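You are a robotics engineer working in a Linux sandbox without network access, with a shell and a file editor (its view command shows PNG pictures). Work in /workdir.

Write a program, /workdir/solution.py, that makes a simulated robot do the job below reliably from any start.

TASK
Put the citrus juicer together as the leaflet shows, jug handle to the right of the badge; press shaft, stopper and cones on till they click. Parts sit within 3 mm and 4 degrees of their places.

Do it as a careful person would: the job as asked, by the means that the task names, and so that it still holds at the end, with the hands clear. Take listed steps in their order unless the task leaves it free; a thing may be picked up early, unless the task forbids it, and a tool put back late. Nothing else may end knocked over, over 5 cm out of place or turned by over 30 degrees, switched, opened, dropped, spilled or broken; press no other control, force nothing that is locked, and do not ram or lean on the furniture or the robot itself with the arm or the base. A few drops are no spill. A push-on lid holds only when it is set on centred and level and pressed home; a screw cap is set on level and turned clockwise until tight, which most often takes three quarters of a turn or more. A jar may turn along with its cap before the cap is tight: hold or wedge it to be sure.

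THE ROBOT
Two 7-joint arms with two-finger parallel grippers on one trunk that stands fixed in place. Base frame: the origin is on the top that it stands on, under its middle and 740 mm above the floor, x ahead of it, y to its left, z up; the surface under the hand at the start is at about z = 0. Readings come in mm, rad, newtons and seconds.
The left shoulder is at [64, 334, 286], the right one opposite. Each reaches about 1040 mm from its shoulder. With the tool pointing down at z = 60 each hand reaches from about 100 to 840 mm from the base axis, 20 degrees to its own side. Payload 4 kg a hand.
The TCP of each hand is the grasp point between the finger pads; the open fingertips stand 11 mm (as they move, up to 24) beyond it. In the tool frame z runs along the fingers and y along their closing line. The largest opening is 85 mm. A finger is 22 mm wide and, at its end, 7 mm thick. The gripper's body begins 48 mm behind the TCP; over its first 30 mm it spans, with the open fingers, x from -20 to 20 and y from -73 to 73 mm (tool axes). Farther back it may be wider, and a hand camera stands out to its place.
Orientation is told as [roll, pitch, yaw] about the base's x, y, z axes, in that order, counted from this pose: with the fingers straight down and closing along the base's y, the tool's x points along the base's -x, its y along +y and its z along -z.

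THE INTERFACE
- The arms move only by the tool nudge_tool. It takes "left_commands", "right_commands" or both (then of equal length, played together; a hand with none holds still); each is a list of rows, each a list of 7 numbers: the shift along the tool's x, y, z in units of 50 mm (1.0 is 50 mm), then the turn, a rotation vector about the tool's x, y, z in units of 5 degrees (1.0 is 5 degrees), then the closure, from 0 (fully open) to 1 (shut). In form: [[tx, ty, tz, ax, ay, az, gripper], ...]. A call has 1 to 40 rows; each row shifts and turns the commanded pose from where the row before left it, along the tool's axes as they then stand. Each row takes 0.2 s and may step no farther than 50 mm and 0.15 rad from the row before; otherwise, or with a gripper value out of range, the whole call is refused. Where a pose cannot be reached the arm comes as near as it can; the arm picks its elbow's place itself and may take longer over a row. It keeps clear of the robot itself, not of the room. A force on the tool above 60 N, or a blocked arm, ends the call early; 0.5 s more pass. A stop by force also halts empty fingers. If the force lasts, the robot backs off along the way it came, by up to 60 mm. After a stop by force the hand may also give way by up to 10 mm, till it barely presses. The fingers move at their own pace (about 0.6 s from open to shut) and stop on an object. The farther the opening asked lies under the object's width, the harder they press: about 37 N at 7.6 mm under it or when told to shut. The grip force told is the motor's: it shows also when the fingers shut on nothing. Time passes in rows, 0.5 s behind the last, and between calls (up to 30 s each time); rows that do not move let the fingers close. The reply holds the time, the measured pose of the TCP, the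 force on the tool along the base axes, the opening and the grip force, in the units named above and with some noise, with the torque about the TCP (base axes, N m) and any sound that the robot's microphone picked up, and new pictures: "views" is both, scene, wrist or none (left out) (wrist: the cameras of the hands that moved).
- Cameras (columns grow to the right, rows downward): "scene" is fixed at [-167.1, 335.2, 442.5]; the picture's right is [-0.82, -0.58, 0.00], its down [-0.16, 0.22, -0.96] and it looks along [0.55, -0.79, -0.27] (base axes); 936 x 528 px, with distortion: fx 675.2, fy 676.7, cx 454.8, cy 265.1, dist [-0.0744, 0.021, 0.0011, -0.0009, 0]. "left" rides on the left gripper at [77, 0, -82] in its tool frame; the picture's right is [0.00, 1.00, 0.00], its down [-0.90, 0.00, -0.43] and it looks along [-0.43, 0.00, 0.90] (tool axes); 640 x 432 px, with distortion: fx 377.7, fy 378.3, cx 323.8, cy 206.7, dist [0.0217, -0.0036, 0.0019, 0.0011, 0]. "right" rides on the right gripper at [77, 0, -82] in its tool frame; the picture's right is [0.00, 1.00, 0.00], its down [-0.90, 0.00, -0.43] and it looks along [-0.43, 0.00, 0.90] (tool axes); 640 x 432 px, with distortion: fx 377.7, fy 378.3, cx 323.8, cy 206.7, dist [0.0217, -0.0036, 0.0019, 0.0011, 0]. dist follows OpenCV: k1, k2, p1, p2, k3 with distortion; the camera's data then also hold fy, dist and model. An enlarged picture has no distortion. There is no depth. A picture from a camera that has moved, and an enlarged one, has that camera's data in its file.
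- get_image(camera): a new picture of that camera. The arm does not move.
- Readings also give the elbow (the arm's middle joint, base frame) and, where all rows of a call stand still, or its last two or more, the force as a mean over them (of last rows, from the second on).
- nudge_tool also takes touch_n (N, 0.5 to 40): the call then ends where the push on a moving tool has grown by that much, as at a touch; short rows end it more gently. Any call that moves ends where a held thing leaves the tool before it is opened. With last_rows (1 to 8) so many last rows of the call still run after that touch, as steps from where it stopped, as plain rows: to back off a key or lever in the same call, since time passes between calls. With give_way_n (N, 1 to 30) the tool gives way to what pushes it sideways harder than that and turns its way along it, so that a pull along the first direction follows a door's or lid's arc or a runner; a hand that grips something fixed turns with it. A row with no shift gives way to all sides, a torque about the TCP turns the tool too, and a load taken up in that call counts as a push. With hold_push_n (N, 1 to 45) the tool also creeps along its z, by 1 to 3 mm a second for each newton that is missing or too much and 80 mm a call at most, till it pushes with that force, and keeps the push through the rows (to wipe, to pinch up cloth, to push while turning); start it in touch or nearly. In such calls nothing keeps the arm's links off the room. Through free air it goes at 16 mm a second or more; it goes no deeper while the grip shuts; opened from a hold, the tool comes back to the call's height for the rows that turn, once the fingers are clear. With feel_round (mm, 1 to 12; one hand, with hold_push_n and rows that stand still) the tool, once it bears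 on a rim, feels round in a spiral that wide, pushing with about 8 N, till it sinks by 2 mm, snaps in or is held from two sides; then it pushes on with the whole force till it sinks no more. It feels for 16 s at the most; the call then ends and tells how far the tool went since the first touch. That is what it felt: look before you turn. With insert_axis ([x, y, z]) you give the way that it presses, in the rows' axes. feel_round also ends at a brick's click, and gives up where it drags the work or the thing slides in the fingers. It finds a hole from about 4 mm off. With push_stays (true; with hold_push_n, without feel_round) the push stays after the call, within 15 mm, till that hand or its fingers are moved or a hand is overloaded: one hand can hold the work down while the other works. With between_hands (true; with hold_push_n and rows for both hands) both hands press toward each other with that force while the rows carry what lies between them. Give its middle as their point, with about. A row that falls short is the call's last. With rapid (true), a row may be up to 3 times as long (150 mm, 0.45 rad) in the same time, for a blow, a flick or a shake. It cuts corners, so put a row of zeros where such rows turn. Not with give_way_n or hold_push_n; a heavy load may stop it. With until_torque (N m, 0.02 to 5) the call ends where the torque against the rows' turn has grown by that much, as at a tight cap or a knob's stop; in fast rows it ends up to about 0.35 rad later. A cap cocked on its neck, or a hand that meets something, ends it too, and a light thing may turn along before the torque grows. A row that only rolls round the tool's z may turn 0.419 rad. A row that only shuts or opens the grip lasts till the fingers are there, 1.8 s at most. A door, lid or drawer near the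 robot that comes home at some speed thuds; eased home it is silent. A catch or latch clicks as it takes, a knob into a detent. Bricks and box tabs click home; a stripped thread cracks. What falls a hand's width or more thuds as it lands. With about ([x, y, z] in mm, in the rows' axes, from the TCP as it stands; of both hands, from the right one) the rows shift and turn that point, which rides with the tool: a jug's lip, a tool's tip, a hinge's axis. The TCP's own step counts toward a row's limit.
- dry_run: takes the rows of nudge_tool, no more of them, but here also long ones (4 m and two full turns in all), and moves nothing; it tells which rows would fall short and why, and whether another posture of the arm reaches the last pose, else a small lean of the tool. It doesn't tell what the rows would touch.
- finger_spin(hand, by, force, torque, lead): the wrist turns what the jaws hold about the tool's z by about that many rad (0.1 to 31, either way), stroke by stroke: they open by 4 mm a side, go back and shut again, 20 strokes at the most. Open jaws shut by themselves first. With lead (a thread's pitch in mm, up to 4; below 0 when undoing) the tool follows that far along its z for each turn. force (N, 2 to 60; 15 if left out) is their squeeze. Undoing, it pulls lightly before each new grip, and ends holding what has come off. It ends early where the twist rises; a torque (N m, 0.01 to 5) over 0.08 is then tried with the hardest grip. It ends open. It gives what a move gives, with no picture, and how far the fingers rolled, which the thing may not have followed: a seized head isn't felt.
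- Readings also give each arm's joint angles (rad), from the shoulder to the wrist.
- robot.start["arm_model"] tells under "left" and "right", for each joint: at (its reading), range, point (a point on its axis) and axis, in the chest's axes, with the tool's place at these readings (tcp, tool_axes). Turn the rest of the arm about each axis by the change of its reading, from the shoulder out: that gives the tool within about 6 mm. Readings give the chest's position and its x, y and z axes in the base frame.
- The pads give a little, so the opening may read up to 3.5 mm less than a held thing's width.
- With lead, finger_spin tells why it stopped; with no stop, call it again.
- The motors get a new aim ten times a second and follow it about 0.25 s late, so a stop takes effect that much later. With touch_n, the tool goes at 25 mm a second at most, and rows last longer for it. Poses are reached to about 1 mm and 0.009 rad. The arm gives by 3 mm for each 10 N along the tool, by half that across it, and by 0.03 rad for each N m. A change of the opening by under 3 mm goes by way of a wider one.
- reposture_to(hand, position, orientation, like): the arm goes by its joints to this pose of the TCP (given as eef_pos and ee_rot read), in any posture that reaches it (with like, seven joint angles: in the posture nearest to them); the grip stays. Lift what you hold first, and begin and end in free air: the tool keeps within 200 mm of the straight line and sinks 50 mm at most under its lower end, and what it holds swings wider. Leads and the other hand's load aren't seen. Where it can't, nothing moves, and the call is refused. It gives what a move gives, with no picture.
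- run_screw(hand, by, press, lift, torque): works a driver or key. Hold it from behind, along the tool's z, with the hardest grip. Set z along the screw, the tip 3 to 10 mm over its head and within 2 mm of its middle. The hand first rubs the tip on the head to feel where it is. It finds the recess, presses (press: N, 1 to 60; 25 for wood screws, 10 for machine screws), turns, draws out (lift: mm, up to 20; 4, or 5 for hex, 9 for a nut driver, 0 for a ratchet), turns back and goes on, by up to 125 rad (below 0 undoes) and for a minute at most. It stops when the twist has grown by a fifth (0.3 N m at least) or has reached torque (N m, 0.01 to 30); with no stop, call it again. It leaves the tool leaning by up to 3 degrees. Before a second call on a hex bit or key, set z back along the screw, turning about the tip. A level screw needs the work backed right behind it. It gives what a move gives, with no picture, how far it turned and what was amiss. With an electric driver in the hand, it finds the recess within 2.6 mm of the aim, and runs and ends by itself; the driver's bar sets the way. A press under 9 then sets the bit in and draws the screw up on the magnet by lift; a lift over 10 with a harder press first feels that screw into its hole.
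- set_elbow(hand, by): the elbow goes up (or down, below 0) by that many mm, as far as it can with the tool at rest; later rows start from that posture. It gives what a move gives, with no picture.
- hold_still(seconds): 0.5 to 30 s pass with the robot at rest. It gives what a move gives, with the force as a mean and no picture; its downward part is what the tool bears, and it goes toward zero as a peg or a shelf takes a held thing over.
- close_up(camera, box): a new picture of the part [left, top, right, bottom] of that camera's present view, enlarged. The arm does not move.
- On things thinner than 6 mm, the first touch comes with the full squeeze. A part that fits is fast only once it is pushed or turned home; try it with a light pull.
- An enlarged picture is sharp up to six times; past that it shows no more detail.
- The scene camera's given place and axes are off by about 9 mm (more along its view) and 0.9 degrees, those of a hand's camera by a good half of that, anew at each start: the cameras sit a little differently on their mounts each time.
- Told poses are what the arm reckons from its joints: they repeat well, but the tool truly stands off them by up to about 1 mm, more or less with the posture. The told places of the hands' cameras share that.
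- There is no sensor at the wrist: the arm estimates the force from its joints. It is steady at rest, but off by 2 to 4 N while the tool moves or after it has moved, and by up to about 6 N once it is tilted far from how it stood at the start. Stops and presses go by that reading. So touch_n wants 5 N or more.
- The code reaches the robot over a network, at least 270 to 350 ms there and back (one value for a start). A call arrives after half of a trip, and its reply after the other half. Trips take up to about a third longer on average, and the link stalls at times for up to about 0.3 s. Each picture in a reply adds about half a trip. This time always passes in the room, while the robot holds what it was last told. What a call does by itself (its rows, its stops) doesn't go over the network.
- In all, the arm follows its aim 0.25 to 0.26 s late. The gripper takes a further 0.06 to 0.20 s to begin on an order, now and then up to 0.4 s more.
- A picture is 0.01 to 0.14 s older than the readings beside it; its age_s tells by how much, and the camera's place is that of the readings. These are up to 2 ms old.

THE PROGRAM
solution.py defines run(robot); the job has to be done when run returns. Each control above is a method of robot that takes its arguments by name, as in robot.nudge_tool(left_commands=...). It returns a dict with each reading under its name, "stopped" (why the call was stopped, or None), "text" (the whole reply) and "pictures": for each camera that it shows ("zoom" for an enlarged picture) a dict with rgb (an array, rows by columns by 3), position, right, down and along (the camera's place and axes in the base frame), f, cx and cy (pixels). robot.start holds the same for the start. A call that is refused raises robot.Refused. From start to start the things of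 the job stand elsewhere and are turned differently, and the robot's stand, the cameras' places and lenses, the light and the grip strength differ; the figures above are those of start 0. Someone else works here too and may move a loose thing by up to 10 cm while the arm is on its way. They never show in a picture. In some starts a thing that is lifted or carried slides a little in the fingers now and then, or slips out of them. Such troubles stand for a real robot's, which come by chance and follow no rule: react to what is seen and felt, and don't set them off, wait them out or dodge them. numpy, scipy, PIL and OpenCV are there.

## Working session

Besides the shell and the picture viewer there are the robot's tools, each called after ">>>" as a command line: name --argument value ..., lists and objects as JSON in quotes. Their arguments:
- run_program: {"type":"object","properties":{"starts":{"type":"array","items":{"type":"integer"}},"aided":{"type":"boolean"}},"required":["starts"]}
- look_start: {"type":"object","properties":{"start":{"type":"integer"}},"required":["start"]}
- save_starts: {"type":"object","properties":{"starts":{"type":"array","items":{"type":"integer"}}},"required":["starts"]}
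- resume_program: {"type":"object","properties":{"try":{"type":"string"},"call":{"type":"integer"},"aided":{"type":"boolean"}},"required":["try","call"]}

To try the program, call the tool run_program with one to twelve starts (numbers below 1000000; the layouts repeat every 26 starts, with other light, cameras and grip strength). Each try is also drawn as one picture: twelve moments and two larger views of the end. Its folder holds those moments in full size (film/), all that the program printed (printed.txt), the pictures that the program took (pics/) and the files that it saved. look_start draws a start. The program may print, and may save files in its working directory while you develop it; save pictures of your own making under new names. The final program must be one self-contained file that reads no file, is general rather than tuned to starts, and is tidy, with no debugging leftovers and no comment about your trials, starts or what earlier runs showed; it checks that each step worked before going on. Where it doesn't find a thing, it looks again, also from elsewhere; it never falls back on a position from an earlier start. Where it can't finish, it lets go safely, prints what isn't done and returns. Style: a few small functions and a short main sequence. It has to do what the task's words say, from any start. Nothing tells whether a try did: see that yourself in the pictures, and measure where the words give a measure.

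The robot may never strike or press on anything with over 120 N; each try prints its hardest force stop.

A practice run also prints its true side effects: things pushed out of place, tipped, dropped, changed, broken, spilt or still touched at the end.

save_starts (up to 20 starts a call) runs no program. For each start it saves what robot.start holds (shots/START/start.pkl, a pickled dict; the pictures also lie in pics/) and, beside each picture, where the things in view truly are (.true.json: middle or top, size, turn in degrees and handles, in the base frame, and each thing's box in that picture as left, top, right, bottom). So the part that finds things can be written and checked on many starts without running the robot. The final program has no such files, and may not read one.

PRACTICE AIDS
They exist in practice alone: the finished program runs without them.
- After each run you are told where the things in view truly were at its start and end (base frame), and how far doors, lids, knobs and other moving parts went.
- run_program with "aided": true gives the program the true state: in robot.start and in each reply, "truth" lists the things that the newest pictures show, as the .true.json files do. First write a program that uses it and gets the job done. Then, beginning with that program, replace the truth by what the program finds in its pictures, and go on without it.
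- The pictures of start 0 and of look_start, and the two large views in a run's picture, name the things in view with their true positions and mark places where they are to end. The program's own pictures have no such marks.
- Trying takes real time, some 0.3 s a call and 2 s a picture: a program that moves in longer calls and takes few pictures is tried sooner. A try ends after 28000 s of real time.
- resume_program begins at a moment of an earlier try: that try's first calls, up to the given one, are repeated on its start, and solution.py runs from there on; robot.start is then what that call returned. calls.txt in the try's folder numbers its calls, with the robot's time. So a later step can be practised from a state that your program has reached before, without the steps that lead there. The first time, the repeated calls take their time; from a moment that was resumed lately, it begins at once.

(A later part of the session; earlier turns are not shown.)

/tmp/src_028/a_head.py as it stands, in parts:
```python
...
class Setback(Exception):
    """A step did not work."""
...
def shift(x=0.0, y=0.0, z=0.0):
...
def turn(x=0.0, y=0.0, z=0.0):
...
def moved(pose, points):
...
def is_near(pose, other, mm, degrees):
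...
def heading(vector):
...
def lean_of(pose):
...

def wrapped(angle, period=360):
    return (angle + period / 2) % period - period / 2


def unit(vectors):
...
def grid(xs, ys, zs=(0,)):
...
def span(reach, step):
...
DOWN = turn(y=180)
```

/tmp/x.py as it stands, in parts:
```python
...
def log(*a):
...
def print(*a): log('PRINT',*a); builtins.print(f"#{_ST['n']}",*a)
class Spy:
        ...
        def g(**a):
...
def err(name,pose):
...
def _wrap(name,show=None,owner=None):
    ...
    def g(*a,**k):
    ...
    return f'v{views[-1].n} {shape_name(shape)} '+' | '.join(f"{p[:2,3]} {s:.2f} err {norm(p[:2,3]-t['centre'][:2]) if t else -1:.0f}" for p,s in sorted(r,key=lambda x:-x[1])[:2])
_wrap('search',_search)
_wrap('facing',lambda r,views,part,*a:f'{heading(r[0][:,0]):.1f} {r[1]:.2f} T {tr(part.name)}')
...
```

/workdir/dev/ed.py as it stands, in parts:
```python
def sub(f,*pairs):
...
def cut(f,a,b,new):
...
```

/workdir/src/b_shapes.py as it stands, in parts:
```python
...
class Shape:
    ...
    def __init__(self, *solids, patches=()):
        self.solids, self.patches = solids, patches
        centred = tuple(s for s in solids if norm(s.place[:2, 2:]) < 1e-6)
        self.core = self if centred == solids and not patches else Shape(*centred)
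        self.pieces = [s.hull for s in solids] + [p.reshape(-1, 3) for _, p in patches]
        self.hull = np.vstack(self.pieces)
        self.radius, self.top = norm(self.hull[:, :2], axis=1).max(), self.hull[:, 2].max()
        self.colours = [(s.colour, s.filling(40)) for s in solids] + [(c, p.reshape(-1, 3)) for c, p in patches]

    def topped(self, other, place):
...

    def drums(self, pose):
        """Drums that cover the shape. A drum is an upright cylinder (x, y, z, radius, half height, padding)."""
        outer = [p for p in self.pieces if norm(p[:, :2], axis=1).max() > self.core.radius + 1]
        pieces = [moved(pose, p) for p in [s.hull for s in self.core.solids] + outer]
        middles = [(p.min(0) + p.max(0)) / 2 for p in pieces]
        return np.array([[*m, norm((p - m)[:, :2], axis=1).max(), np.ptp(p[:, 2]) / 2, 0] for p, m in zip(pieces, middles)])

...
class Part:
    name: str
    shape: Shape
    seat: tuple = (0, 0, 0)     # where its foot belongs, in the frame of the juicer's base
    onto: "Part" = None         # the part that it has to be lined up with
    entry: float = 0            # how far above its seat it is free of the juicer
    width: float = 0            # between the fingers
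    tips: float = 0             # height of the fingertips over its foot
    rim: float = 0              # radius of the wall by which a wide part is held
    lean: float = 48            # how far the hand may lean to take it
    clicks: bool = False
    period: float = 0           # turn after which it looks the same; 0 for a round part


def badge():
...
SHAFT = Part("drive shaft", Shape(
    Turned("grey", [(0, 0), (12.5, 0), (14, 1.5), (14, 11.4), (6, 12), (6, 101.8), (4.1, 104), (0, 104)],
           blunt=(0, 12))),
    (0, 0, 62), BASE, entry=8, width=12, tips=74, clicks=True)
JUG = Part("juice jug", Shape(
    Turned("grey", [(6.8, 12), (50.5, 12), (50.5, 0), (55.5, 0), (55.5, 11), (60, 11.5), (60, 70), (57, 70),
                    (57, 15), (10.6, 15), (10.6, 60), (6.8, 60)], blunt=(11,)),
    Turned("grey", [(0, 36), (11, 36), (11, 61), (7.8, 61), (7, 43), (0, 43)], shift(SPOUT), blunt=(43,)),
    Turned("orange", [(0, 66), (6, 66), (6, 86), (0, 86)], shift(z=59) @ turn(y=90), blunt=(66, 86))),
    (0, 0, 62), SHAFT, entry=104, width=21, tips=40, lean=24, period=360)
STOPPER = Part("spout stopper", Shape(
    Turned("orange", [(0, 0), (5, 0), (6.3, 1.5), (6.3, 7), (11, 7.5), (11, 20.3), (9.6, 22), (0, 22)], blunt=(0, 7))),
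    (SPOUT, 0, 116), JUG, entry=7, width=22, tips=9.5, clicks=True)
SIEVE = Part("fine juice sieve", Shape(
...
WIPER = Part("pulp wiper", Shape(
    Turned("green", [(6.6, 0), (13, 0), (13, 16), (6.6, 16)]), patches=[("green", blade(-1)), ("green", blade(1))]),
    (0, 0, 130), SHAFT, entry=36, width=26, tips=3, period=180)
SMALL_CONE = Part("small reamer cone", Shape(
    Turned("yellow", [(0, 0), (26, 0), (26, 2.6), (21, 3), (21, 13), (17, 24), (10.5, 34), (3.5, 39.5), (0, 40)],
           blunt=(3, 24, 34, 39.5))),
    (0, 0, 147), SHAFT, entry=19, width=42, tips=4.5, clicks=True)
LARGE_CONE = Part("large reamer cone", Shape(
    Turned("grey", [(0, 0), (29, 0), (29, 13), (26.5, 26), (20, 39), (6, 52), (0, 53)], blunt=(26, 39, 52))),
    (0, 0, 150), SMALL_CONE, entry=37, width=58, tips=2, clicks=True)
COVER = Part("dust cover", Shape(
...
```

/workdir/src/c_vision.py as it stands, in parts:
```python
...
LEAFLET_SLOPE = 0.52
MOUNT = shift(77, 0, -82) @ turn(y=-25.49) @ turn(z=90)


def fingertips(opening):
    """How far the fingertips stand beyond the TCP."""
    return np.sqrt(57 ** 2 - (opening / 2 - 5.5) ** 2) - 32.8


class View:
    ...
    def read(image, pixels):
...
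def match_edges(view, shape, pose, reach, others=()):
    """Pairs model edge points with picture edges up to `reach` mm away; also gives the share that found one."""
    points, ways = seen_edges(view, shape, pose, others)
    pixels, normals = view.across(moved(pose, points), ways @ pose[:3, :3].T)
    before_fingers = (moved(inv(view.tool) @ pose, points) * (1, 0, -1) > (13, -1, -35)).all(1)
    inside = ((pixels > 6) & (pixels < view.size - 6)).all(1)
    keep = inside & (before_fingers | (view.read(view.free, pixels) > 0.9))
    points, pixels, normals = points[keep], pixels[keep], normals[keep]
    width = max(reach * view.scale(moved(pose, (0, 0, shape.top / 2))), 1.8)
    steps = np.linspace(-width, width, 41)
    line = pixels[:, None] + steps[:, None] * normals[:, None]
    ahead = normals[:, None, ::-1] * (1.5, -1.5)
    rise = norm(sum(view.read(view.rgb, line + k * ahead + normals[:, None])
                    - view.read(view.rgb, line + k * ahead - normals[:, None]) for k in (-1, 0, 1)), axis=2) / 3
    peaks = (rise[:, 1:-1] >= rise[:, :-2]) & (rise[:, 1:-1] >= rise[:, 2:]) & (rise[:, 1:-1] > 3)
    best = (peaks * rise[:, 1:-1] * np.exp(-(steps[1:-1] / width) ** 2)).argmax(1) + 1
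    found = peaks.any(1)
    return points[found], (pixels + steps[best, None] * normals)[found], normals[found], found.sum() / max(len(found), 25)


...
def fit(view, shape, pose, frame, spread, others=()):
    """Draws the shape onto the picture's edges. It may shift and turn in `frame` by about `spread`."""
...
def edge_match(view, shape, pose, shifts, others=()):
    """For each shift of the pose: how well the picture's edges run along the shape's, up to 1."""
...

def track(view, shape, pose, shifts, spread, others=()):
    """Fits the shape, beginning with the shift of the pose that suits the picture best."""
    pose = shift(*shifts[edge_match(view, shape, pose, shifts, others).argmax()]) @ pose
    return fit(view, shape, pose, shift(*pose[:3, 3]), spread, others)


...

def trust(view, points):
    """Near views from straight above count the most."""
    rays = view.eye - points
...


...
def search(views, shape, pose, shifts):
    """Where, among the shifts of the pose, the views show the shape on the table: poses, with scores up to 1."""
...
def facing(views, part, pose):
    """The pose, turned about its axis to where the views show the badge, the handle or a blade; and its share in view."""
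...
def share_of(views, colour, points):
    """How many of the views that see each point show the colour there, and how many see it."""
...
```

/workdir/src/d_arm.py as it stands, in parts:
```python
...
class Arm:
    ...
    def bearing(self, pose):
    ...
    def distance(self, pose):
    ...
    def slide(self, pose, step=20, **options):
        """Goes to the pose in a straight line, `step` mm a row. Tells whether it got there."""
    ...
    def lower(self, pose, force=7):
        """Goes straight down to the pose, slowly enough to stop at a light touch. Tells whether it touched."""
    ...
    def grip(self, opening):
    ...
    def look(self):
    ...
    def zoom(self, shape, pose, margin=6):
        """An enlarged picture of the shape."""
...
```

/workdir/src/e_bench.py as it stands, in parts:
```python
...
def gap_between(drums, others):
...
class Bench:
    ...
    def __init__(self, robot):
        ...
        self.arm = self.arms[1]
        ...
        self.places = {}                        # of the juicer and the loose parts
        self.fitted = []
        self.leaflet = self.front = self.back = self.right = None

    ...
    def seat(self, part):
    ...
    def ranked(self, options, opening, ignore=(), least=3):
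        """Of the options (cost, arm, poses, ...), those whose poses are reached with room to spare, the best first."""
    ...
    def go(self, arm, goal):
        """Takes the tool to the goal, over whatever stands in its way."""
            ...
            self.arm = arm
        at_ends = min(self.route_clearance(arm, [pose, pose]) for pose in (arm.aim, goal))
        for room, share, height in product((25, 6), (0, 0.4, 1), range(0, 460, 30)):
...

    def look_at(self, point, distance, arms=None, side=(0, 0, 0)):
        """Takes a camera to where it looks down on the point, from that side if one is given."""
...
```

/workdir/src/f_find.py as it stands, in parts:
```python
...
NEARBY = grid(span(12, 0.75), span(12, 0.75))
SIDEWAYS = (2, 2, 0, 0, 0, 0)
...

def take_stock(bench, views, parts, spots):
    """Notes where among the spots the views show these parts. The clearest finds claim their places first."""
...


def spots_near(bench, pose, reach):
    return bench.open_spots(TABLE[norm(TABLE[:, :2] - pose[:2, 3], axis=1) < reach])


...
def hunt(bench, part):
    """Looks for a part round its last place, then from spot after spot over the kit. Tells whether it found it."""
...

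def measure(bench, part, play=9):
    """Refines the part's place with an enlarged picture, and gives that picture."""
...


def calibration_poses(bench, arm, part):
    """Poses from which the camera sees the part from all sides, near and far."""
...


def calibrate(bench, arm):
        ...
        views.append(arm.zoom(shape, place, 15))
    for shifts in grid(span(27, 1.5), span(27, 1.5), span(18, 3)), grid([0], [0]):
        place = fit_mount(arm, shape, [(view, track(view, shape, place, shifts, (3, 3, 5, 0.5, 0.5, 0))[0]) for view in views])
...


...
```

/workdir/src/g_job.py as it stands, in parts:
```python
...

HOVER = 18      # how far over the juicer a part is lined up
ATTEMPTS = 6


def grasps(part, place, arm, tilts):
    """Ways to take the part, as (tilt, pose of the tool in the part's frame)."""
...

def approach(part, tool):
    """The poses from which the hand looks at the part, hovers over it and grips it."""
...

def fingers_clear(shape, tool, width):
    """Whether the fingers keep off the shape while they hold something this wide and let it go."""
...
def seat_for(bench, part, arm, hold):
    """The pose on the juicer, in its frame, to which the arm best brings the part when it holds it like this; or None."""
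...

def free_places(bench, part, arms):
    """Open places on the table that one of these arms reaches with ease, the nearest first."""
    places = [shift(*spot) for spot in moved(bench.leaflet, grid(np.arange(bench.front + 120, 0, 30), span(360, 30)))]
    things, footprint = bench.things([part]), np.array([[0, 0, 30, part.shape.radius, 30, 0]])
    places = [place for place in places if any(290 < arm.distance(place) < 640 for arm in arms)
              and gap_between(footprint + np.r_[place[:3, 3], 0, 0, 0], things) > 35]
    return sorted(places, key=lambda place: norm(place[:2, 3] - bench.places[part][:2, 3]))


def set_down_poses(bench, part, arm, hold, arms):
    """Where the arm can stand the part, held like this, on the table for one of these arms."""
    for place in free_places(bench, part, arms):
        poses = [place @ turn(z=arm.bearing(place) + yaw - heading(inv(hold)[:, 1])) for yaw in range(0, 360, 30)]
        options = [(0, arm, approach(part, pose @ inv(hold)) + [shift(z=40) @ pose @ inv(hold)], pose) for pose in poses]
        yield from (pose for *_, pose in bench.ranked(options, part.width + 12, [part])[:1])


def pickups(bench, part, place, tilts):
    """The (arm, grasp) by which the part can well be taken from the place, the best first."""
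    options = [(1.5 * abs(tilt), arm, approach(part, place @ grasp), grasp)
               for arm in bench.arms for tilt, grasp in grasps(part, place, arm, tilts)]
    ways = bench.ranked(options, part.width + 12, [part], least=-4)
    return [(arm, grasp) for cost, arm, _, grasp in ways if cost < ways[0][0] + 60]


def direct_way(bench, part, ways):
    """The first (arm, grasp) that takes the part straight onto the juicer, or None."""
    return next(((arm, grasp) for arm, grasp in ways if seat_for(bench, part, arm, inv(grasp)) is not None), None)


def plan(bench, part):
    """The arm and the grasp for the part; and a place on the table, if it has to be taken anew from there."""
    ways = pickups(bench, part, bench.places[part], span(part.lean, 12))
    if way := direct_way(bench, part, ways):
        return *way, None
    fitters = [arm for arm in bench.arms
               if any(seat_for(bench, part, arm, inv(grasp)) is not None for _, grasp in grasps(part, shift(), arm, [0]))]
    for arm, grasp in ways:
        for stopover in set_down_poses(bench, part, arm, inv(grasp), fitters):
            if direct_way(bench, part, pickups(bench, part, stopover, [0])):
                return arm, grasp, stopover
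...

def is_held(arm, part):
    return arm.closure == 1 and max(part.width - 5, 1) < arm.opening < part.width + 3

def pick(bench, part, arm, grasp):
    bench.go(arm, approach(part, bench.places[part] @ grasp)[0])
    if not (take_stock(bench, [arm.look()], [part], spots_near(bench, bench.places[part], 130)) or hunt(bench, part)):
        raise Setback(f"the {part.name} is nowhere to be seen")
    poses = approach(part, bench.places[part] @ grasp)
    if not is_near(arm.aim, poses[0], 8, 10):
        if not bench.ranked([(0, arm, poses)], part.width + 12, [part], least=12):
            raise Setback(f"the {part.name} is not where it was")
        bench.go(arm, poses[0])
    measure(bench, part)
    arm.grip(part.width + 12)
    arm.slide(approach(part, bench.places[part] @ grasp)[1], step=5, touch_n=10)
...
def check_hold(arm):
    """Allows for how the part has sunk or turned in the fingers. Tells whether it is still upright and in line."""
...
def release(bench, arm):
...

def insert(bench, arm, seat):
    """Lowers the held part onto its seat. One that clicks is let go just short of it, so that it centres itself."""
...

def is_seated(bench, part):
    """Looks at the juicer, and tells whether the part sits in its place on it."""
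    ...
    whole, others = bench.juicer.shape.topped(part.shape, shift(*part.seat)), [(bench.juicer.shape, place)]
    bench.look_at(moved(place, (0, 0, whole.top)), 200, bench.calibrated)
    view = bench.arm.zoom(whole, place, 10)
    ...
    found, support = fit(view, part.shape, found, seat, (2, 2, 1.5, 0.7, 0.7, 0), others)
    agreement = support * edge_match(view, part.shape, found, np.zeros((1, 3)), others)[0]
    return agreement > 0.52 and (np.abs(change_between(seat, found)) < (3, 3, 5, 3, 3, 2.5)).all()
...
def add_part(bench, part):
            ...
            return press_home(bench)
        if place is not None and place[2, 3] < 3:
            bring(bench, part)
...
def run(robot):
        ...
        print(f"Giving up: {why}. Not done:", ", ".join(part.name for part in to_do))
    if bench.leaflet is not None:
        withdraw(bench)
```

View /workdir/dev/v.png

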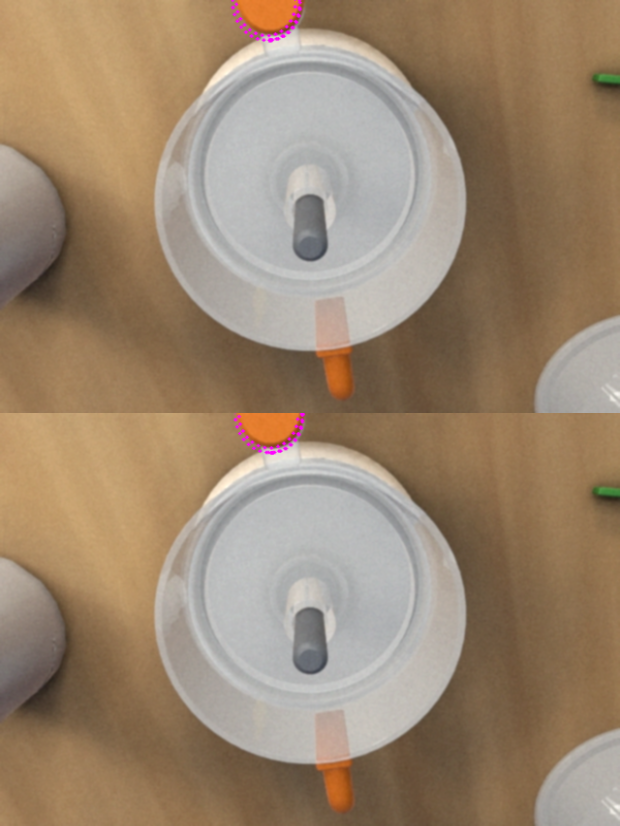

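```bash
cd /workdir && cp -r src /tmp/src_before_fall && python - <<'E'
exec(open('dev/ed.py').read())
sub('src/b_shapes.py',
('''        """Drums that cover the shape. A drum is an upright cylinder (x, y, z, radius, half height, padding)."""
''','''        """Drums that cover the shape. A drum is an upright cylinder (x, y, z, radius, half height, padding)."""
        if lean_of(pose) > 20:
            return np.array([[*point, 4, 4, 0] for point in moved(pose, np.vstack([self.hull, self.colours[0][1]]))])
'''),
('''        self.radius, self.top = norm(self.hull[:, :2], axis=1).max(), self.hull[:, 2].max()
''','''        self.radius, self.top = norm(self.hull[:, :2], axis=1).max(), self.hull[:, 2].max()
        self.middle = np.array([0, 0, self.top / 2])
'''),
('''    def drums(self, pose):''','''    def lying(self, tilt):
        """The pose in which it lies on the table at this tilt, with its middle over the origin."""
        pose = turn(y=tilt) @ shift(*-self.middle)
        return shift(z=-moved(pose, self.hull)[:, 2].min()) @ pose

    def drums(self, pose):'''),
('''    period: float = 0           # turn after which it looks the same; 0 for a round part
''','''    period: float = 0           # turn after which it looks the same; 0 for a round part
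    falls: tuple = ()           # the tilts at which it lies when it has tipped over
'''),
('tips=74, clicks=True)','tips=74, clicks=True, falls=(95,))'),
('tips=9.5, clicks=True)','tips=9.5, clicks=True, falls=(90, 180))'),
('tips=4.5, clicks=True)','tips=4.5, clicks=True, falls=(113,))'),
('tips=2, clicks=True)','tips=2, clicks=True, falls=(101,))'))

cut('src/c_vision.py','def track(','def trust(','''def track(view, shape, pose, shifts, spread, others=(), turns=(0,)):
    """Fits the shape, beginning with the shift and the turn about the vertical that suit the picture best."""
    middle = shift(*moved(pose, shape.middle))
    poses = [middle @ turn(z=angle) @ inv(middle) @ pose for angle in turns]
    scores = np.array([edge_match(view, shape, pose, shifts, others) for pose in poses])
    pose = shift(*shifts[scores.max(0).argmax()]) @ poses[scores.max(1).argmax()]
    return fit(view, shape, pose, shift(*pose[:3, 3]), spread, others)


def swivel(view, shape, pose):
    return track(view, shape, pose, IN_PLACE, (1, 1, 0, 0, 0, 2), turns=span(21, 0.75))[0]


''')
sub('src/c_vision.py',('moved(pose, (0, 0, shape.top / 2))','moved(pose, shape.middle)'),
('''

def fingertips(''','''
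IN_PLACE = np.zeros((1, 3))


def fingertips('''),
('turn(z=90)\n\nIN_PLACE','turn(z=90)\nIN_PLACE'))

cut('src/f_find.py','def take_stock(','def spots_near(','''def rests(bench, part):
    """The poses in which the part may lie: upright and turned as last seen; once it was touched, also tipped over."""
    falls = part.falls if part in bench.touched else ()
    yaw = heading(bench.places.get(part, shift())[:, 1]) - 90
    return [turn(z=yaw)] + [turn(z=yaw + angle) @ part.shape.lying(tilt) for tilt in falls
                            for angle in range(0, 360, 15 if tilt < 180 else 360)]


def take_stock(bench, views, parts, spots):
    """Notes where among the spots the views show these parts. The clearest finds claim their places first."""
    wood, seen = share_of(views, "wood", spots + (0, 0, 8))
    finds = [(score, part, pose) for part in parts for rest in rests(bench, part)
             for pose, score in search(views, part.shape.core, rest, spots[seen - wood > 0.5])]
    taken = {part: pose for part, pose in bench.places.items() if part not in parts}
    for score, part, pose in sorted(finds, key=lambda find: -find[0]):
        gaps = (gap_between(part.shape.core.drums(pose), other.shape.drums(place)) for other, place in taken.items())
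        if score > 0.42 and part not in taken and min(gaps, default=0) > -10:
            turned, shown = facing(views, part, pose) if part.period else (pose, 0)
            taken[part] = bench.places[part] = turned if shown > 0.15 else pose
    return all(part in taken for part in parts)


''')
cut('src/f_find.py','def measure(','def calibration_poses(','''def has_stayed(part, place, found, mm):
    return norm(moved(found, part.shape.middle) - moved(place, part.shape.middle)) < mm and is_near(place, found, 50, 20)


def measure(bench, part, play=9):
    """Refines the part's place with an enlarged picture, and gives that picture."""
    place, arm = bench.places[part], bench.arm
    view, load = arm.zoom(part.shape, place, 10), [(arm.load.shape, arm.pose @ arm.hold)] if arm.load else []
    if lean_of(place) > 20:
        pose, support = track(view, part.shape, place, NEARBY, (2, 2, 0, 0, 0, 2), turns=span(14, 2))
    else:
        pose, support = track(view, part.shape, place, NEARBY, SIDEWAYS, load)
    if support < 0.55 or not has_stayed(part, place, pose, play):
        raise Setback(f"the {part.name} is not where it was")
    bench.places[part] = swivel(view, part.shape, pose) if part in (JUG, WIPER) else pose
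    return view


''')
sub('src/f_find.py',('grid([0], [0]):','IN_PLACE:'))
sub('src/e_bench.py',('''        self.fitted = []
''','''        self.touched, self.fitted = set(), []
        self.lost_catches = 0                   # open, and not to be closed by pressing
'''))

cut('src/g_job.py','def approach(','def approach(','''def righting_grasps(part, place):
    """Ways to take a part that has tipped over, as (cost, pose of the tool in the part's frame).
    At best the hand leans halfway toward the side that is to come up."""
    inverted = lean_of(place) > 150
    waist = part.shape.top - FINGER_CORNER if inverted else max(FINGER_CORNER, 0.4 * part.shape.top)
    lift = max(FINGER_CORNER - moved(part.shape.lying(part.falls[0]), (0, 0, waist))[2], 0)
    for spin, lean, yaw in product(range(0, 360, 30 if inverted else 360), range(36, 130, 6), (0, 180)):
        yield abs(lean - 48), (turn(z=spin) @ shift(-lift, 0, waist) @ turn(y=-lean - 90 * inverted)
                               @ turn(z=yaw) @ DOWN @ shift(z=11 - fingertips(part.width)))


''')
sub('src/g_job.py',('''ATTEMPTS = 6
''','''FINGER_CORNER = 17      # how high the middle of a leaning finger's end has to stay over the table
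ATTEMPTS = 6
'''),('HOVER = 18      #','HOVER = 18              #'))
cut('src/g_job.py','def free_places(','def is_held(','''def free_places(bench, part, arms):
    """Open places on the table that one of these arms reaches with ease, the nearest first."""
    places = [shift(*spot) for spot in moved(bench.leaflet, grid(np.arange(bench.front + 120, 0, 30), span(360, 30)))]
    things, footprint = bench.things([part]), np.array([[0, 0, 30, part.shape.radius, 30, 0]])
    places = [place for place in places if any(290 < arm.distance(place) < 640 for arm in arms)
              and gap_between(footprint + np.r_[place[:3, 3], 0, 0, 0], things) > 35]
    return sorted(places, key=lambda place: norm((place - bench.places.get(part, bench.arm.pose))[:2, 3]))


def set_down_poses(bench, part, arm, hold, arms):
    """Where the arm can put the part, held like this, on the table for one of these arms: upright if the hold allows."""
    grasp = inv(hold)
    rest = shift() if lean_of(grasp) > 110 else part.shape.lying(part.falls[0]) @ turn(z=-heading(grasp[:, 2]))
    for place in free_places(bench, part, arms):
        poses = [place @ turn(z=arm.bearing(place) + yaw - heading((rest @ grasp)[:, 1])) @ rest for yaw in range(0, 360, 30)]
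        options = [(30 * unit(place[:3, 3] - arm.shoulder) @ pose[:3, 2], arm,
                    approach(part, pose @ grasp) + [shift(z=40) @ pose @ grasp], pose) for pose in poses]
        yield from (pose for *_, pose in bench.ranked(options, part.width + 12, [part])[:1])


def pickups(bench, part, place, tilts):
    """The (arm, grasp) by which the part can well be taken from the place, the best first."""
    options = [(1.5 * abs(tilt), arm, approach(part, place @ grasp), grasp) for arm in bench.arms
               for tilt, grasp in (righting_grasps(part, place) if lean_of(place) > 20 else grasps(part, place, arm, tilts))]
    ways = bench.ranked(options, part.width + 12, [part], least=-4)
    return [(arm, grasp) for cost, arm, _, grasp in ways if cost < ways[0][0] + 60]


def direct_way(bench, part, ways):
    """The first (arm, grasp) that takes the part straight onto the juicer, or None."""
    return next(((arm, grasp) for arm, grasp in ways if seat_for(bench, part, arm, inv(grasp)) is not None), None)


def plan(bench, part):
    """The arm and the grasp for the part; and a place on the table, if it has to be taken anew from there."""
    ways = pickups(bench, part, bench.places[part], span(part.lean, 12))
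    if lean_of(bench.places[part]) < 20 and (way := direct_way(bench, part, ways)):
        return *way, None
    fitters = [arm for arm in bench.arms
               if any(seat_for(bench, part, arm, inv(grasp)) is not None for _, grasp in grasps(part, shift(), arm, [0]))]
    for arm, grasp in ways:
        for stopover in set_down_poses(bench, part, arm, inv(grasp), fitters):
            if lean_of(stopover) > 20 or direct_way(bench, part, pickups(bench, part, stopover, [0])):
                return arm, grasp, stopover
    raise Setback(f"the {part.name} is out of reach")


''')
cut('src/g_job.py','def pick(','    measure(bench, part)\n','''def pick(bench, part, arm, grasp):
    place = bench.places[part]
    bench.go(arm, approach(part, place @ grasp)[0])
    if not (take_stock(bench, [arm.look()], [part], spots_near(bench, place, 130)) or hunt(bench, part)):
        raise Setback(f"the {part.name} is nowhere to be seen")
    if not has_stayed(part, place, bench.places[part], 12):
        raise Setback(f"the {part.name} is not where it was")
    bench.go(arm, approach(part, bench.places[part] @ grasp)[0])
    bench.touched.add(part)
''')
sub('src/e_bench.py',('''        at_ends = min(''','''        if is_near(arm.aim, goal, 1, 1):
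            return
        at_ends = min('''))
cut('src/g_job.py','def insert(','def is_seated(','''def feel_in(arm, tool):
    """Lowers the held part till the tool has this pose; where it catches on a rim, tries a little to each side.
    Tells whether it got in."""
    for radius, angle in [(0, 0)] + [*product([0.9], range(0, 360, 60)), *product([1.8], range(30, 360, 60))]:
        aside = shift(*moved(turn(z=angle), (radius, 0, 0))) @ tool
        if radius:
            arm.slide(shift(z=4) @ arm.aim)
            arm.slide(shift(z=arm.aim[2, 3] - tool[2, 3]) @ aside)
        if not arm.lower(aside) or arm.pose[2, 3] < tool[2, 3] + 1.5:
            return True
        if not check_hold(arm):
            break
    return False


def insert(bench, arm, seat):
    """Lowers the held part onto its seat. One that clicks is let go just short of it, so that it centres itself."""
    part = arm.load
    bench.go(arm, shift(z=part.entry + HOVER) @ seat @ inv(arm.hold))
    if not check_hold(arm):
        raise Setback(f"the {part.name} has slid askew in the fingers")
    if part.clicks:
        measure(bench, bench.juicer, play=4)
    arm.slide(shift(z=part.entry + 5) @ seat @ inv(arm.hold), step=1, touch_n=7)
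    if not feel_in(arm, shift(z=2.5) @ seat) or not (part.clicks or arm.lower(shift(z=-9) @ arm.aim)):
        raise Setback(f"the {part.name} does not go home")
    release(bench, arm)


def press(bench, part):
    """Dabs on top of the part with the shut fingers, a little deeper each time, till it clicks.
    Fingers that bear on it for longer or harder than that drag the shaft out of its catch."""
    top = shift(*part.seat) @ shift(z=part.shape.top + fingertips(0))
    tools = [bench.places[bench.juicer] @ tool for tool in (top @ turn(z=yaw) @ DOWN for yaw in range(0, 360, 15))
             if fingers_clear(bench.juicer.shape, shift(z=3) @ tool, 0)]
    options = [(0, arm, [shift(z=15) @ tool, tool]) for arm in bench.calibrated for tool in tools]
    for _, arm, (above, on) in bench.ranked(options, 0, [bench.juicer])[:1]:
        arm.grip(0)
        bench.go(arm, above)
        arm.slide(shift(z=3.5) @ on, step=3)
        snaps, force = arm.snaps, arm.force[2]
        for depth in np.arange(-1.8, 5, 0.2):
            hard = not arm.slide(shift(z=-depth) @ on) or arm.force[2] > force + 10
            arm.slide(shift(z=3.5) @ on)
            if hard or arm.snaps > snaps:
                break
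        arm.slide(above, step=5)
        arm.grip(85)


def open_catches(bench):
    return sum(part.clicks for part in bench.fitted) - sum(arm.snaps - arm.pops for arm in bench.arms)


def press_home(bench):
    """Presses until a click has been heard for each catch, also for one that has sprung open again."""
    for part in 2 * [bench.fitted[-1], SHAFT, STOPPER]:
        if part.clicks and part in bench.fitted and open_catches(bench) > bench.lost_catches:
            press(bench, part)
    bench.lost_catches = open_catches(bench)


''')
cut('src/g_job.py','def feel_in(','def insert(','''def feel_in(arm, place):
    """Lowers the held part to the place; where it catches on a rim, tries a little to each side. Tells whether it got in."""
    for radius, angle in [(0, 0), *product([0.9], range(0, 360, 60)), *product([1.8], range(30, 360, 60))]:
        tool = shift(*moved(turn(z=angle), (radius, 0, 0))) @ place @ inv(arm.hold)
        arm.slide(shift(z=arm.aim[2, 3] - tool[2, 3]) @ tool)
        touched = arm.lower(tool)
        in_line = check_hold(arm)
        if is_near(arm.pose @ arm.hold, shift(z=-2) @ place, 4, 1.5):
            return True
        if not in_line:
            break
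        arm.slide(shift(z=4) @ arm.aim)
    return False


''')
sub('src/g_job.py',('        touched = arm.lower(tool)\n','        arm.lower(tool)\n'),
('bench.look_at(moved(place, (0, 0, whole.top)), 200','bench.look_at(moved(place, (*part.seat[:2], whole.top)), 200'),
('found, np.zeros((1, 3)), others)','found, IN_PLACE, others)'),
('place is not None and place[2, 3] < 3:','place is not None and moved(place, part.shape.hull)[:, 2].min() < 3:'),
('''    if bench.leaflet is not None:
        withdraw''','''    if bench.lost_catches > 0:
        print("Not done: a catch is open and does not click when pressed.")
    if bench.leaflet is not None:
        withdraw'''))
E
grep -n "lean_of(.*) [<>] 20" src/*.py | wc -l; dev/lg.sh 029_start5 '#50 ' 12
```

```text
5
```

```bash
cd /workdir && python - <<'E'
exec(open('dev/ed.py').read())
import re
sub('src/a_head.py',('''def wrapped(''','''def is_fallen(pose):
    return lean_of(pose) > 20


def wrapped('''))
for f in('b_shapes','f_find','g_job'):
    s=open(f'src/{f}.py').read()
    s=re.sub(r'lean_of\(([\w.\[\]]+)\) > 20',r'is_fallen(\1)',s); s=re.sub(r'lean_of\(([\w.\[\]]+)\) < 20',r'not is_fallen(\1)',s)
    open(f'src/{f}.py','w').write(s)
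sub('src/g_job.py',('''        bench.go(arm, above)
        arm.slide(shift(z=3.5)''','''        bench.go(arm, above)
        measure(bench, bench.juicer, play=4)
        arm.slide(shift(z=3.5)'''),
('''    bench.lost_catches = open_catches(bench)
''','''    if SMALL_CONE in bench.fitted:
        bench.lost_catches = open_catches(bench)
    elif open_catches(bench) > 0:
        raise Setback("a catch does not click")
'''))
sub('dev/dbg.py',('''_wrap('search',_search)''','''def _stock(r,b,views,parts,spots):
    return f'v{views[-1].n} {r} '+' | '.join(f"{p.name.split()[-1]} {err(p.name,b.places[p]) if p in b.places else None}" for p in parts)+' '+str(sorted(_SC,reverse=True)[:4] if len(parts)==1 else '')+str(_SC.clear() or '')
_SC=[]; _se=search
def search(*a):
    r=_se(*a); _SC.extend((round(float(s),2),int(round(lean_of(p))),*map(int,moved(p,a[1].middle)[:2])) for p,s in r); return r
_wrap('take_stock',_stock)'''))
E
cat > dev/drop.py <<'E'
_ins=insert; _DROPS={SHAFT:1,STOPPER:2}
def insert(bench,arm,seat):
    if _DROPS.get(arm.load,0)>0:
        _DROPS[arm.load]-=1; rng=np.random.default_rng()
        arm.slide(shift(z=30)@arm.aim@turn(*rng.uniform(-25,25,2))); arm.grip(arm.load.width+12); arm.grip(0)
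        raise Setback('let go on purpose')
    _ins(bench,arm,seat)
_add=add_part
def add_part(bench,part):
    if part in(SHAFT,JUG,STOPPER): _add(bench,part)
E
grep -n "thud" -B3 -A3 runs/029_start5/log.txt | sed 's/  */ /g' | cut -c1-160 | head -12; cat dev/dbg.py dev/drop.py >/tmp/x.py; dev/mk.sh /tmp/x.py
```

```text
91- #51 t145 nud r [409.5, -607.9, 138.7] [ 0.1 0.1 21.6] F [-1.2, 0.7, -0.4] w 12.2 41.3 
92- > insert right
93- #52 t146 rep r [409.8, -608.3, 210.0] [ 0.1 0.1 21.5] F [-0.4, -0.9, -0.1] w 12.2 41.2 
94: PRINT ['heard: thud'] drive shaft
95: #53 t149 rep r [268.7, -688.8, 209.8] [ 0.1 0.1 17. ] F [0.8, 0.5, 1.3] w 0.0 30.0 ['heard: thud', 'stopped (right hand): the held thing left the tool; the 
96- PRINT Setback: stopped (right hand): the held thing left the tool; the commanded pose is now the measured one
97- > free_hand
98- > release right
```

>>> run_program --starts '[5,6,9]' --aided true

```text
start 5: the program ran to its end; ended at 715 s after 343 calls; force stops 0; side effects: none; picture: runs/046_start5/film.png
truly, at the start (base frame, mm): juicer base middle [268.0, -689.0, 35.0], turned -95.0 degrees; juice jug middle [154.0, -948.0, 35.0], turned 109.0 degrees; fine juice sieve middle [297.0, -517.0, 14.0], turned -96.0 degrees; pulp strainer middle [466.0, -409.0, 17.0], turned -133.0 degrees; pulp wiper middle [493.0, -684.0, 8.0], turned -87.0 degrees; dust cover middle [399.0, -911.0, 37.0], turned -117.0 degrees; drive shaft middle [409.0, -608.0, 52.0], turned 169.0 degrees; spout stopper middle [387.0, -790.0, 11.0], turned 156.0 degrees; small reamer cone middle [209.0, -394.0, 20.0], turned 116.0 degrees; large reamer cone middle [301.0, -1166.0, 27.0], turned -69.0 degrees; pasta press leaflet middle [629.0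, 70.0, 133.0], turned -90.0 degrees; three-armed plate middle [427.0, -115.0, 9.0], turned -90.0 degrees; wooden leg middle [300.0, -120.0, 30.0], turned -90.0 degrees; pasta press base middle [320.0, 70.0, 48.0], turned -90.0 degrees; wooden leg middle [300.0, -180.0, 30.0], turned -90.0 degrees; press spindle middle [325.0, -265.0, 31.0], turned -90.0 degrees
truly, at the end (base frame, mm): juicer base middle [190.0, -679.0, 35.0], turned -98.0 degrees; juice jug middle [189.0, -685.0, 97.0], turned -98.0 degrees; fine juice sieve middle [297.0, -517.0, 14.0], turned -96.0 degrees; pulp strainer middle [466.0, -409.0, 17.0], turned -133.0 degrees; pulp wiper middle [493.0, -684.0, 8.0], turned -87.0 degrees; dust cover middle [399.0, -911.0, 37.0], turned -117.0 degrees; drive shaft middle [190.0, -679.0, 114.0], turned 130.0 degrees; spout stopper middle [319.0, -826.0, 11.0], turned -63.0 degrees; small reamer cone middle [209.0, -394.0, 20.0], turned 116.0 degrees
#37 Setback: the camera's pictures do not agree
#74 Setback: let go on purpose
#152 SLIDE juice jug [-0.1  0.8  2.4] 2 0
#156 ['heard: pop'] juice jug
#159 SLIDE juice jug [0.  0.5 0.8] 2 0
#215 Setback: let go on purpose
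#247 SLIDE spout stopper [-2.8 -0.3 -0. ] 180 0
#251 Setback: let go on purpose
#278 Setback: the fingers missed the spout stopper
#298 Setback: the spout stopper is not where it was
#320 Setback: the spout stopper is not where it was
#339 Setback: the spout stopper is not where it was
#339 Giving up: too many setbacks. Not done: spout stopper, fine juice sieve, pulp strainer, pulp wiper, small reamer cone, large reamer cone, dust cover
#343 BAD ['stopper 278.0 0 90', 'sieve 227.5 0 0']

start 6: the program ran to its end; ended at 239 s after 101 calls; force stops 0; side effects: none; picture: runs/046_start6/film.png
truly, at the start (base frame, mm): juicer base middle [316.0, -367.0, 35.0], turned -87.0 degrees; juice jug middle [262.0, -554.0, 35.0], turned 12.0 degrees; fine juice sieve middle [181.0, -137.0, 14.0], turned 94.0 degrees; pulp strainer middle [397.0, -146.0, 17.0], turned -53.0 degrees; pulp wiper middle [448.0, -371.0, 8.0], turned -103.0 degrees; dust cover middle [452.0, -570.0, 37.0], turned -83.0 degrees; drive shaft middle [436.0, -456.0, 52.0], turned -78.0 degrees; spout stopper middle [525.0, -740.0, 11.0], turned 143.0 degrees; small reamer cone middle [313.0, 6.0, 20.0], turned 170.0 degrees; juicer leaflet middle [634.0, -356.0, 133.0], turned -89.0 degrees; spindle holder middle [325.0, 135.0, 15.0], turned -90.0 degrees
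truly, at the end (base frame, mm): juicer base middle [316.0, -367.0, 35.0], turned -87.0 degrees; juice jug middle [261.0, -555.0, 35.0], turned 12.0 degrees; fine juice sieve middle [181.0, -137.0, 14.0], turned 94.0 degrees; pulp strainer middle [397.0, -146.0, 17.0], turned -53.0 degrees; pulp wiper middle [448.0, -371.0, 8.0], turned -103.0 degrees; dust cover middle [452.0, -570.0, 37.0], turned -83.0 degrees; drive shaft middle [349.0, -446.0, 10.0], turned 93.0 degrees; spout stopper middle [525.0, -740.0, 11.0], turned 143.0 degrees; small reamer cone middle [313.0, 6.0, 20.0], turned 170.0 degrees; large reamer cone middle [232.0, -754.0, 27.0], turned -55.0 degrees
#62 Setback: let go on purpose
#73 Setback: the drive shaft is out of reach
#79 Setback: the drive shaft is out of reach
#85 Setback: the drive shaft is out of reach
#91 Setback: the drive shaft is out of reach
#97 Setback: the drive shaft is out of reach
#97 Giving up: too many setbacks. Not done: drive shaft, juice jug, spout stopper, fine juice sieve, pulp strainer, pulp wiper, small reamer cone, large reamer cone, dust cover
#101 BAD ['shaft 134.7 0 95', 'jug 200.3 99 0']

start 9: the program ran to its end; ended at 747 s after 245 calls; force stops 0; side effects: none; picture: runs/046_start9/film.png
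truly, at the start (base frame, mm): juicer base middle [279.0, -189.0, 35.0], turned -46.0 degrees; juice jug middle [317.0, -447.0, 35.0], turned -126.0 degrees; fine juice sieve middle [126.0, -92.0, 14.0], turned -71.0 degrees; pulp strainer middle [214.0, 60.0, 17.0], turned -37.0 degrees; pulp wiper middle [342.0, -40.0, 8.0], turned 70.0 degrees; dust cover middle [463.0, -251.0, 37.0], turned -63.0 degrees; drive shaft middle [227.0, 223.0, 52.0], turned 140.0 degrees; spout stopper middle [424.0, -89.0, 11.0], turned -130.0 degrees; small reamer cone middle [98.0, 173.0, 20.0], turned 0.0 degrees; large reamer cone middle [580.0, -478.0, 27.0], turned -30.0 degrees; juicer leaflet middle [452.0, 85.0, 133.0], turned -45.0 degrees
truly, at the end (base frame, mm): juicer base middle [279.0, -189.0, 35.0], turned -46.0 degrees; juice jug middle [317.0, -447.0, 35.0], turned -126.0 degrees; fine juice sieve middle [126.0, -92.0, 14.0], turned -71.0 degrees; pulp strainer middle [214.0, 58.0, 17.0], turned -37.0 degrees; pulp wiper middle [342.0, -40.0, 8.0], turned 70.0 degrees; dust cover middle [463.0, -251.0, 37.0], turned -63.0 degrees; drive shaft middle [209.0, 137.0, 32.0], turned 164.0 degrees; spout stopper middle [424.0, -89.0, 11.0], turned -130.0 degrees; small reamer cone middle [98.0, 173.0, 20.0], turned 0.0 degrees; large reamer cone middle [580.0, -478.0, 27.0], turned -30.0 degrees; juicer leaflet middle [452.0, 85.0, 133.0], turned -45.0 degrees
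#73 Setback: let go on purpose
#113 Setback: the drive shaft is nowhere to be seen
#145 Setback: the drive shaft is nowhere to be seen
#177 Setback: the drive shaft is nowhere to be seen
#209 Setback: the drive shaft is nowhere to be seen
#241 Setback: the drive shaft is nowhere to be seen
#241 Giving up: too many setbacks. Not done: drive shaft, juice jug, spout stopper, fine juice sieve, pulp strainer, pulp wiper, small reamer cone, large reamer cone, dust cover
#245 BAD ['shaft 343.4 0 68', 'jug 263.6 -80 0']
```

```bash
cd /workdir && cat > dev/g.sh <<'E'
#!/bin/bash
# g.sh run from-regex count [filter-regex]
sed -n "/$2/,\$p" /workdir/runs/$1/log.txt | grep -v -e 'wooden leg' -e 'thumb nut' | grep -E "${4:-.}" | head -${3:-40} | sed 's/  */ /g; s/\[ /[/g; s/ \]/]/g; s/ t0.0\/0//g; s/ before .* after/ err/; s/stopped in row//; s/(right hand)//;s/(left hand)//' | cut -c1-${W:-190}
E
chmod +x dev/g.sh; dev/g.sh 046_start5 '#74 ' 60 'take_stock.*(shaft|stopper)|PRINT|plan|TRUTH moved (dr|sp)|fit v(2[4-9]|3).*stopper'; echo; dev/g.sh 046_start6 '#62 ' 3 'take_stock|TRUTH'; echo;  dev/g.sh 046_start9 '#73 ' 6 'take_stock|TRUTH'
```

```text
 PRINT Setback: let go on purpose
 take_stock v86 True shaft [1.5 0. 0.] [(0.73, 0, 409, -634), (0.26, 95, 229, -685), (0.23, 95, 232, -679), (0.22, 95, 310, -469)] (1.6s)
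 plan right tilt 0 r 463 stopover None (0.4s)
 take_stock v91 True shaft [0. 0. 0.] [(0.82, 0, 408, -634), (0.21, 0, 351, -524), (0.18, 95, 538, -659), (0.16, 95, 535, -628)] (1.0s)
 plan right tilt 0 r 631 stopover None (0.2s)
 PRINT SLIDE juice jug [-0.1 0.8 2.4] 2 0
 PRINT ['heard: pop'] juice jug
 PRINT SLIDE juice jug [0. 0.5 0.8] 2 0
 plan right tilt 0 r 565 stopover None (0.3s)
 take_stock v203 True stopper [0. 1.5 0.] [(0.83, 0, 387, -788)] (0.1s)
 PRINT Setback: let go on purpose
 take_stock v226 False stopper None [(0.41, 180, 525, -784), (0.4, 0, 520, -785), (0.31, 90, 522, -785), (0.29, 90, 520, -784)] (0.4s)
 take_stock v228 False stopper None [(0.41, 180, 525, -784), (0.4, 0, 520, -785), (0.34, 180, 189, -757), (0.34, 0, 189, -755)] (1.9s)
 take_stock v230 False stopper None [(0.41, 180, 525, -784), (0.4, 0, 520, -785), (0.34, 180, 189, -757), (0.34, 0, 189, -755)] (2.8s)
 take_stock v232 False stopper None [(0.41, 180, 525, -784), (0.41, 0, 520, -785), (0.32, 90, 522, -785), (0.31, 90, 520, -784)] (3.6s)
 take_stock v234 True stopper [-0.5 -1.5 0.] t0.0/180 [(0.49, 0, 523, -785), (0.47, 180, 523, -784), (0.28, 90, 523, -785), (0.28, 90, 523, -785)] (4.8s)
 plan right tilt 0 r 650 stopover None (0.3s)
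 take_stock v239 True stopper [-3.5 0. 0.] t0.0/180 [(0.55, 0, 520, -784), (0.51, 180, 523, -784), (0.27, 90, 522, -784), (0.26, 90, 522, -785)] (0.2s)
 fit v241 spout stopper [523. -784.2 0.] d [0.2 -0.2 0.] [0. 0. 0.] sup 0.84 e 0.76 err [-1. -0.2 0.] t0.0/180 (0.0s)
 fit v244 spout stopper [521.4 -784.9 0.] d [0.7 0. 0.] [0. 0. 0.] sup 0.63 e 0.56 err [-2.6 -0.9 0.] t0.0/180 (0.0s)
 fit v247 spout stopper [521.2 -785. 0.] d [0.5 0.6 0.] [0. 0. 0.] sup 0.58 e 0.39 err [-2.8 -0. 0.] t0.0/180 (0.0s)
 fit v247 spout stopper [522.8 -784.8 -2.7] d [1.6 0.2 -2.7] [0.5 -0.1 -0.] sup 0.67 e 0.54 err [-1.2 0.1 -2.7] t0.5/180 (0.0s)
 PRINT SLIDE spout stopper [-2.8 -0.3 -0.] 180 0
 PRINT Setback: let go on purpose
 fit v260 spout stopper [201.6 -601.8 115.7] d [-1.1 0.7 -0.3] [-0. -0.1 -0.] sup 0.51 e 0.43 err [-117.4 226.2 115.7] t0.1/90 (0.1s)
 take_stock v262 False stopper None [] (0.1s)
 take_stock v264 True stopper [-2.5 0.5 0.] t0.0/90 [(0.67, 0, 316, -827), (0.53, 180, 318, -829), (0.44, 90, 318, -827), (0.38, 90, 318, -829)] (2.1s)
 plan right tilt 0 r 560 stopover None (0.3s)
 take_stock v271 True stopper [-2.5 2. 0.] t0.0/90 [(0.61, 0, 316, -826), (0.45, 180, 315, -827), (0.42, 90, 318, -827), (0.41, 90, 316, -823)] (0.3s)
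 fit v273 spout stopper [317.3 -826.5 0.] d [0.1 -0.5 0.] [0. 0. 0.] sup 0.60 e 0.38 err [-1.7 1.5 0.] t0.0/90 (0.0s)
 fit v276 spout stopper [315.7 -826. 0.] d [-0.2 -0.2 0.] [0. 0. 0.] sup 0.61 e 0.36 err [-3.3 2. 0.] t0.0/90 (0.0s)
 PRINT Setback: the fingers missed the spout stopper
 plan right tilt 0 r 558 stopover None (0.4s)
 take_stock v293 True stopper [0.5 0. 0.] t0.0/90 [(0.51, 0, 319, -826), (0.38, 180, 319, -832), (0.38, 90, 319, -826), (0.36, 90, 319, -827)] (0.3s)
 fit v295 spout stopper [319.8 -827.9 0.] d [-0.5 -0.4 0.] [0. 0. 0.] sup 0.57 e 0.39 err [0.8 -1.9 0.] t0.0/90 (0.0s)
 fit v298 spout stopper [320. -829.2 0.] d [0.2 0.2 0.] [0. 0. 0.] sup 0.50 e 0.36 err [1. -3.2 0.] t0.0/90 (0.0s)
 PRINT Setback: the spout stopper is not where it was
 plan right tilt 0 r 562 stopover None (0.4s)
 take_stock v312 True stopper [0.5 0. 0.] t0.0/90 [(0.49, 0, 319, -826), (0.4, 90, 319, -826), (0.39, 180, 319, -833), (0.36, 90, 319, -826)] (0.3s)
 fit v314 spout stopper [319.9 -827.5 0.] d [0.4 0. 0.] [0. 0. 0.] sup 0.61 e 0.43 err [0.9 -1.5 0.] t0.0/90 (0.0s)
 fit v317 spout stopper [321.1 -828.6 0.] d [0.5 0.3 0.] [0. 0. 0.] sup 0.60 e 0.37 err [2.1 -2.6 0.] t0.0/90 (0.0s)
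 fit v320 spout stopper [318.2 -820.8 0.] d [-0.7 -0.4 0.] [0. 0. 0.] sup 0.37 e 0.18 err [-1.8 6.2 0.] t0.0/87 (0.0s)
 PRINT Setback: the spout stopper is not where it was
 plan right tilt 0 r 563 stopover None (0.3s)
 take_stock v334 True stopper [0.5 0. 0.] t0.0/90 [(0.45, 0, 319, -826), (0.39, 90, 318, -824), (0.38, 180, 319, -833), (0.36, 90, 321, -829)] (0.3s)
 fit v336 spout stopper [320. -828.2 0.] d [0.5 -0.7 0.] [0. 0. 0.] sup 0.61 e 0.41 err [1. -2.2 0.] t0.0/90 (0.0s)
 fit v339 spout stopper [320.8 -829. 0.] d [-0. 0. 0.] [0. 0. 0.] sup 0.53 e 0.44 err [1.8 -3. 0.] t0.0/90 (0.0s)
 PRINT Setback: the spout stopper is not where it was
 PRINT Giving up: too many setbacks. Not done: spout stopper, fine juice sieve, pulp strainer, pulp wiper, small reamer cone, large reamer cone, dust cover
 PRINT BAD ['stopper 278.0 0 90', 'sieve 227.5 0 0']

 take_stock v67 False base [0.1 1. -0.] y-0.5 [(0.23, 0, 304, -380), (0.08, 0, 315, -319), (0.05, 0, 351, -253), (0.05, 0, 328, -454)] (0.2s)
 take_stock v73 True shaft [2. -2. 0.4] t95.0/95 [(0.43, 95, 351, -448), (0.34, 95, 351, -445), (0.28, 95, 351, -448), (0.28, 95, 345, -448)] (1.6s)
 take_stock v78 False base [0.6 0.2 -0.] y-0.6 [(0.23, 0, 304, -380), (0.07, 0, 307, -302), (0.06, 0, 421, -301), (0.05, 0, 387, -274)] (0.2s)

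 take_stock v80 False base [0.1 -0.2 0.] y-0.2 [(0.34, 0, 279, -199), (0.08, 0, 246, -79), (0.05, 0, 324, -193), (0.05, 0, 237, -176)] (0.2s)
 take_stock v88 False shaft None [(0.28, 95, 208, 138), (0.25, 0, 208, 140), (0.24, 0, 246, 156), (0.24, 0, 210, 183)] (0.4s)
 take_stock v92 False shaft None [(0.25, 0, 208, 140), (0.24, 95, 85, -77), (0.24, 0, 210, 183), (0.21, 95, 324, -163)] (2.7s)
 take_stock v94 False shaft None [(0.25, 0, 208, 140), (0.24, 0, 210, 183), (0.21, 95, 85, -77), (0.2, 95, 466, -307)] (3.9s)
 take_stock v98 False shaft None [(0.25, 0, 208, 140), (0.24, 0, 210, 183), (0.23, 0, 570, -463), (0.21, 95, 85, -77)] (5.1s)
 take_stock v100 False shaft None [(0.23, 95, 564, -124), (0.23, 0, 570, -463), (0.21, 95, 85, -77), (0.18, 95, 340, -200)] (6.3s)
```

```bash
cd /workdir && cat > dev/pics.py <<'E'
import sys,cv2,numpy as np
ims=[]
for a in sys.argv[1:]:
    r,n=a.split(':'); im=cv2.imread(f'/workdir/runs/{r}/v{int(n):03d}.png'); im=cv2.resize(im,(480,324),interpolation=cv2.INTER_AREA); cv2.putText(im,a,(5,18),0,.6,(255,255,255),2); ims.append(im)
c=min(3,len(ims)); ims+=[ims[0]*0]*(-len(ims)%c)
cv2.imwrite('/workdir/dev/v.png',np.vstack([np.hstack(ims[i:i+c]) for i in range(0,len(ims),c)]))
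E
python dev/pics.py 046_start5:241 046_start5:273 046_start5:271 046_start6:67 046_start6:73 046_start9:88 && echo ok
```

```text
ok
```

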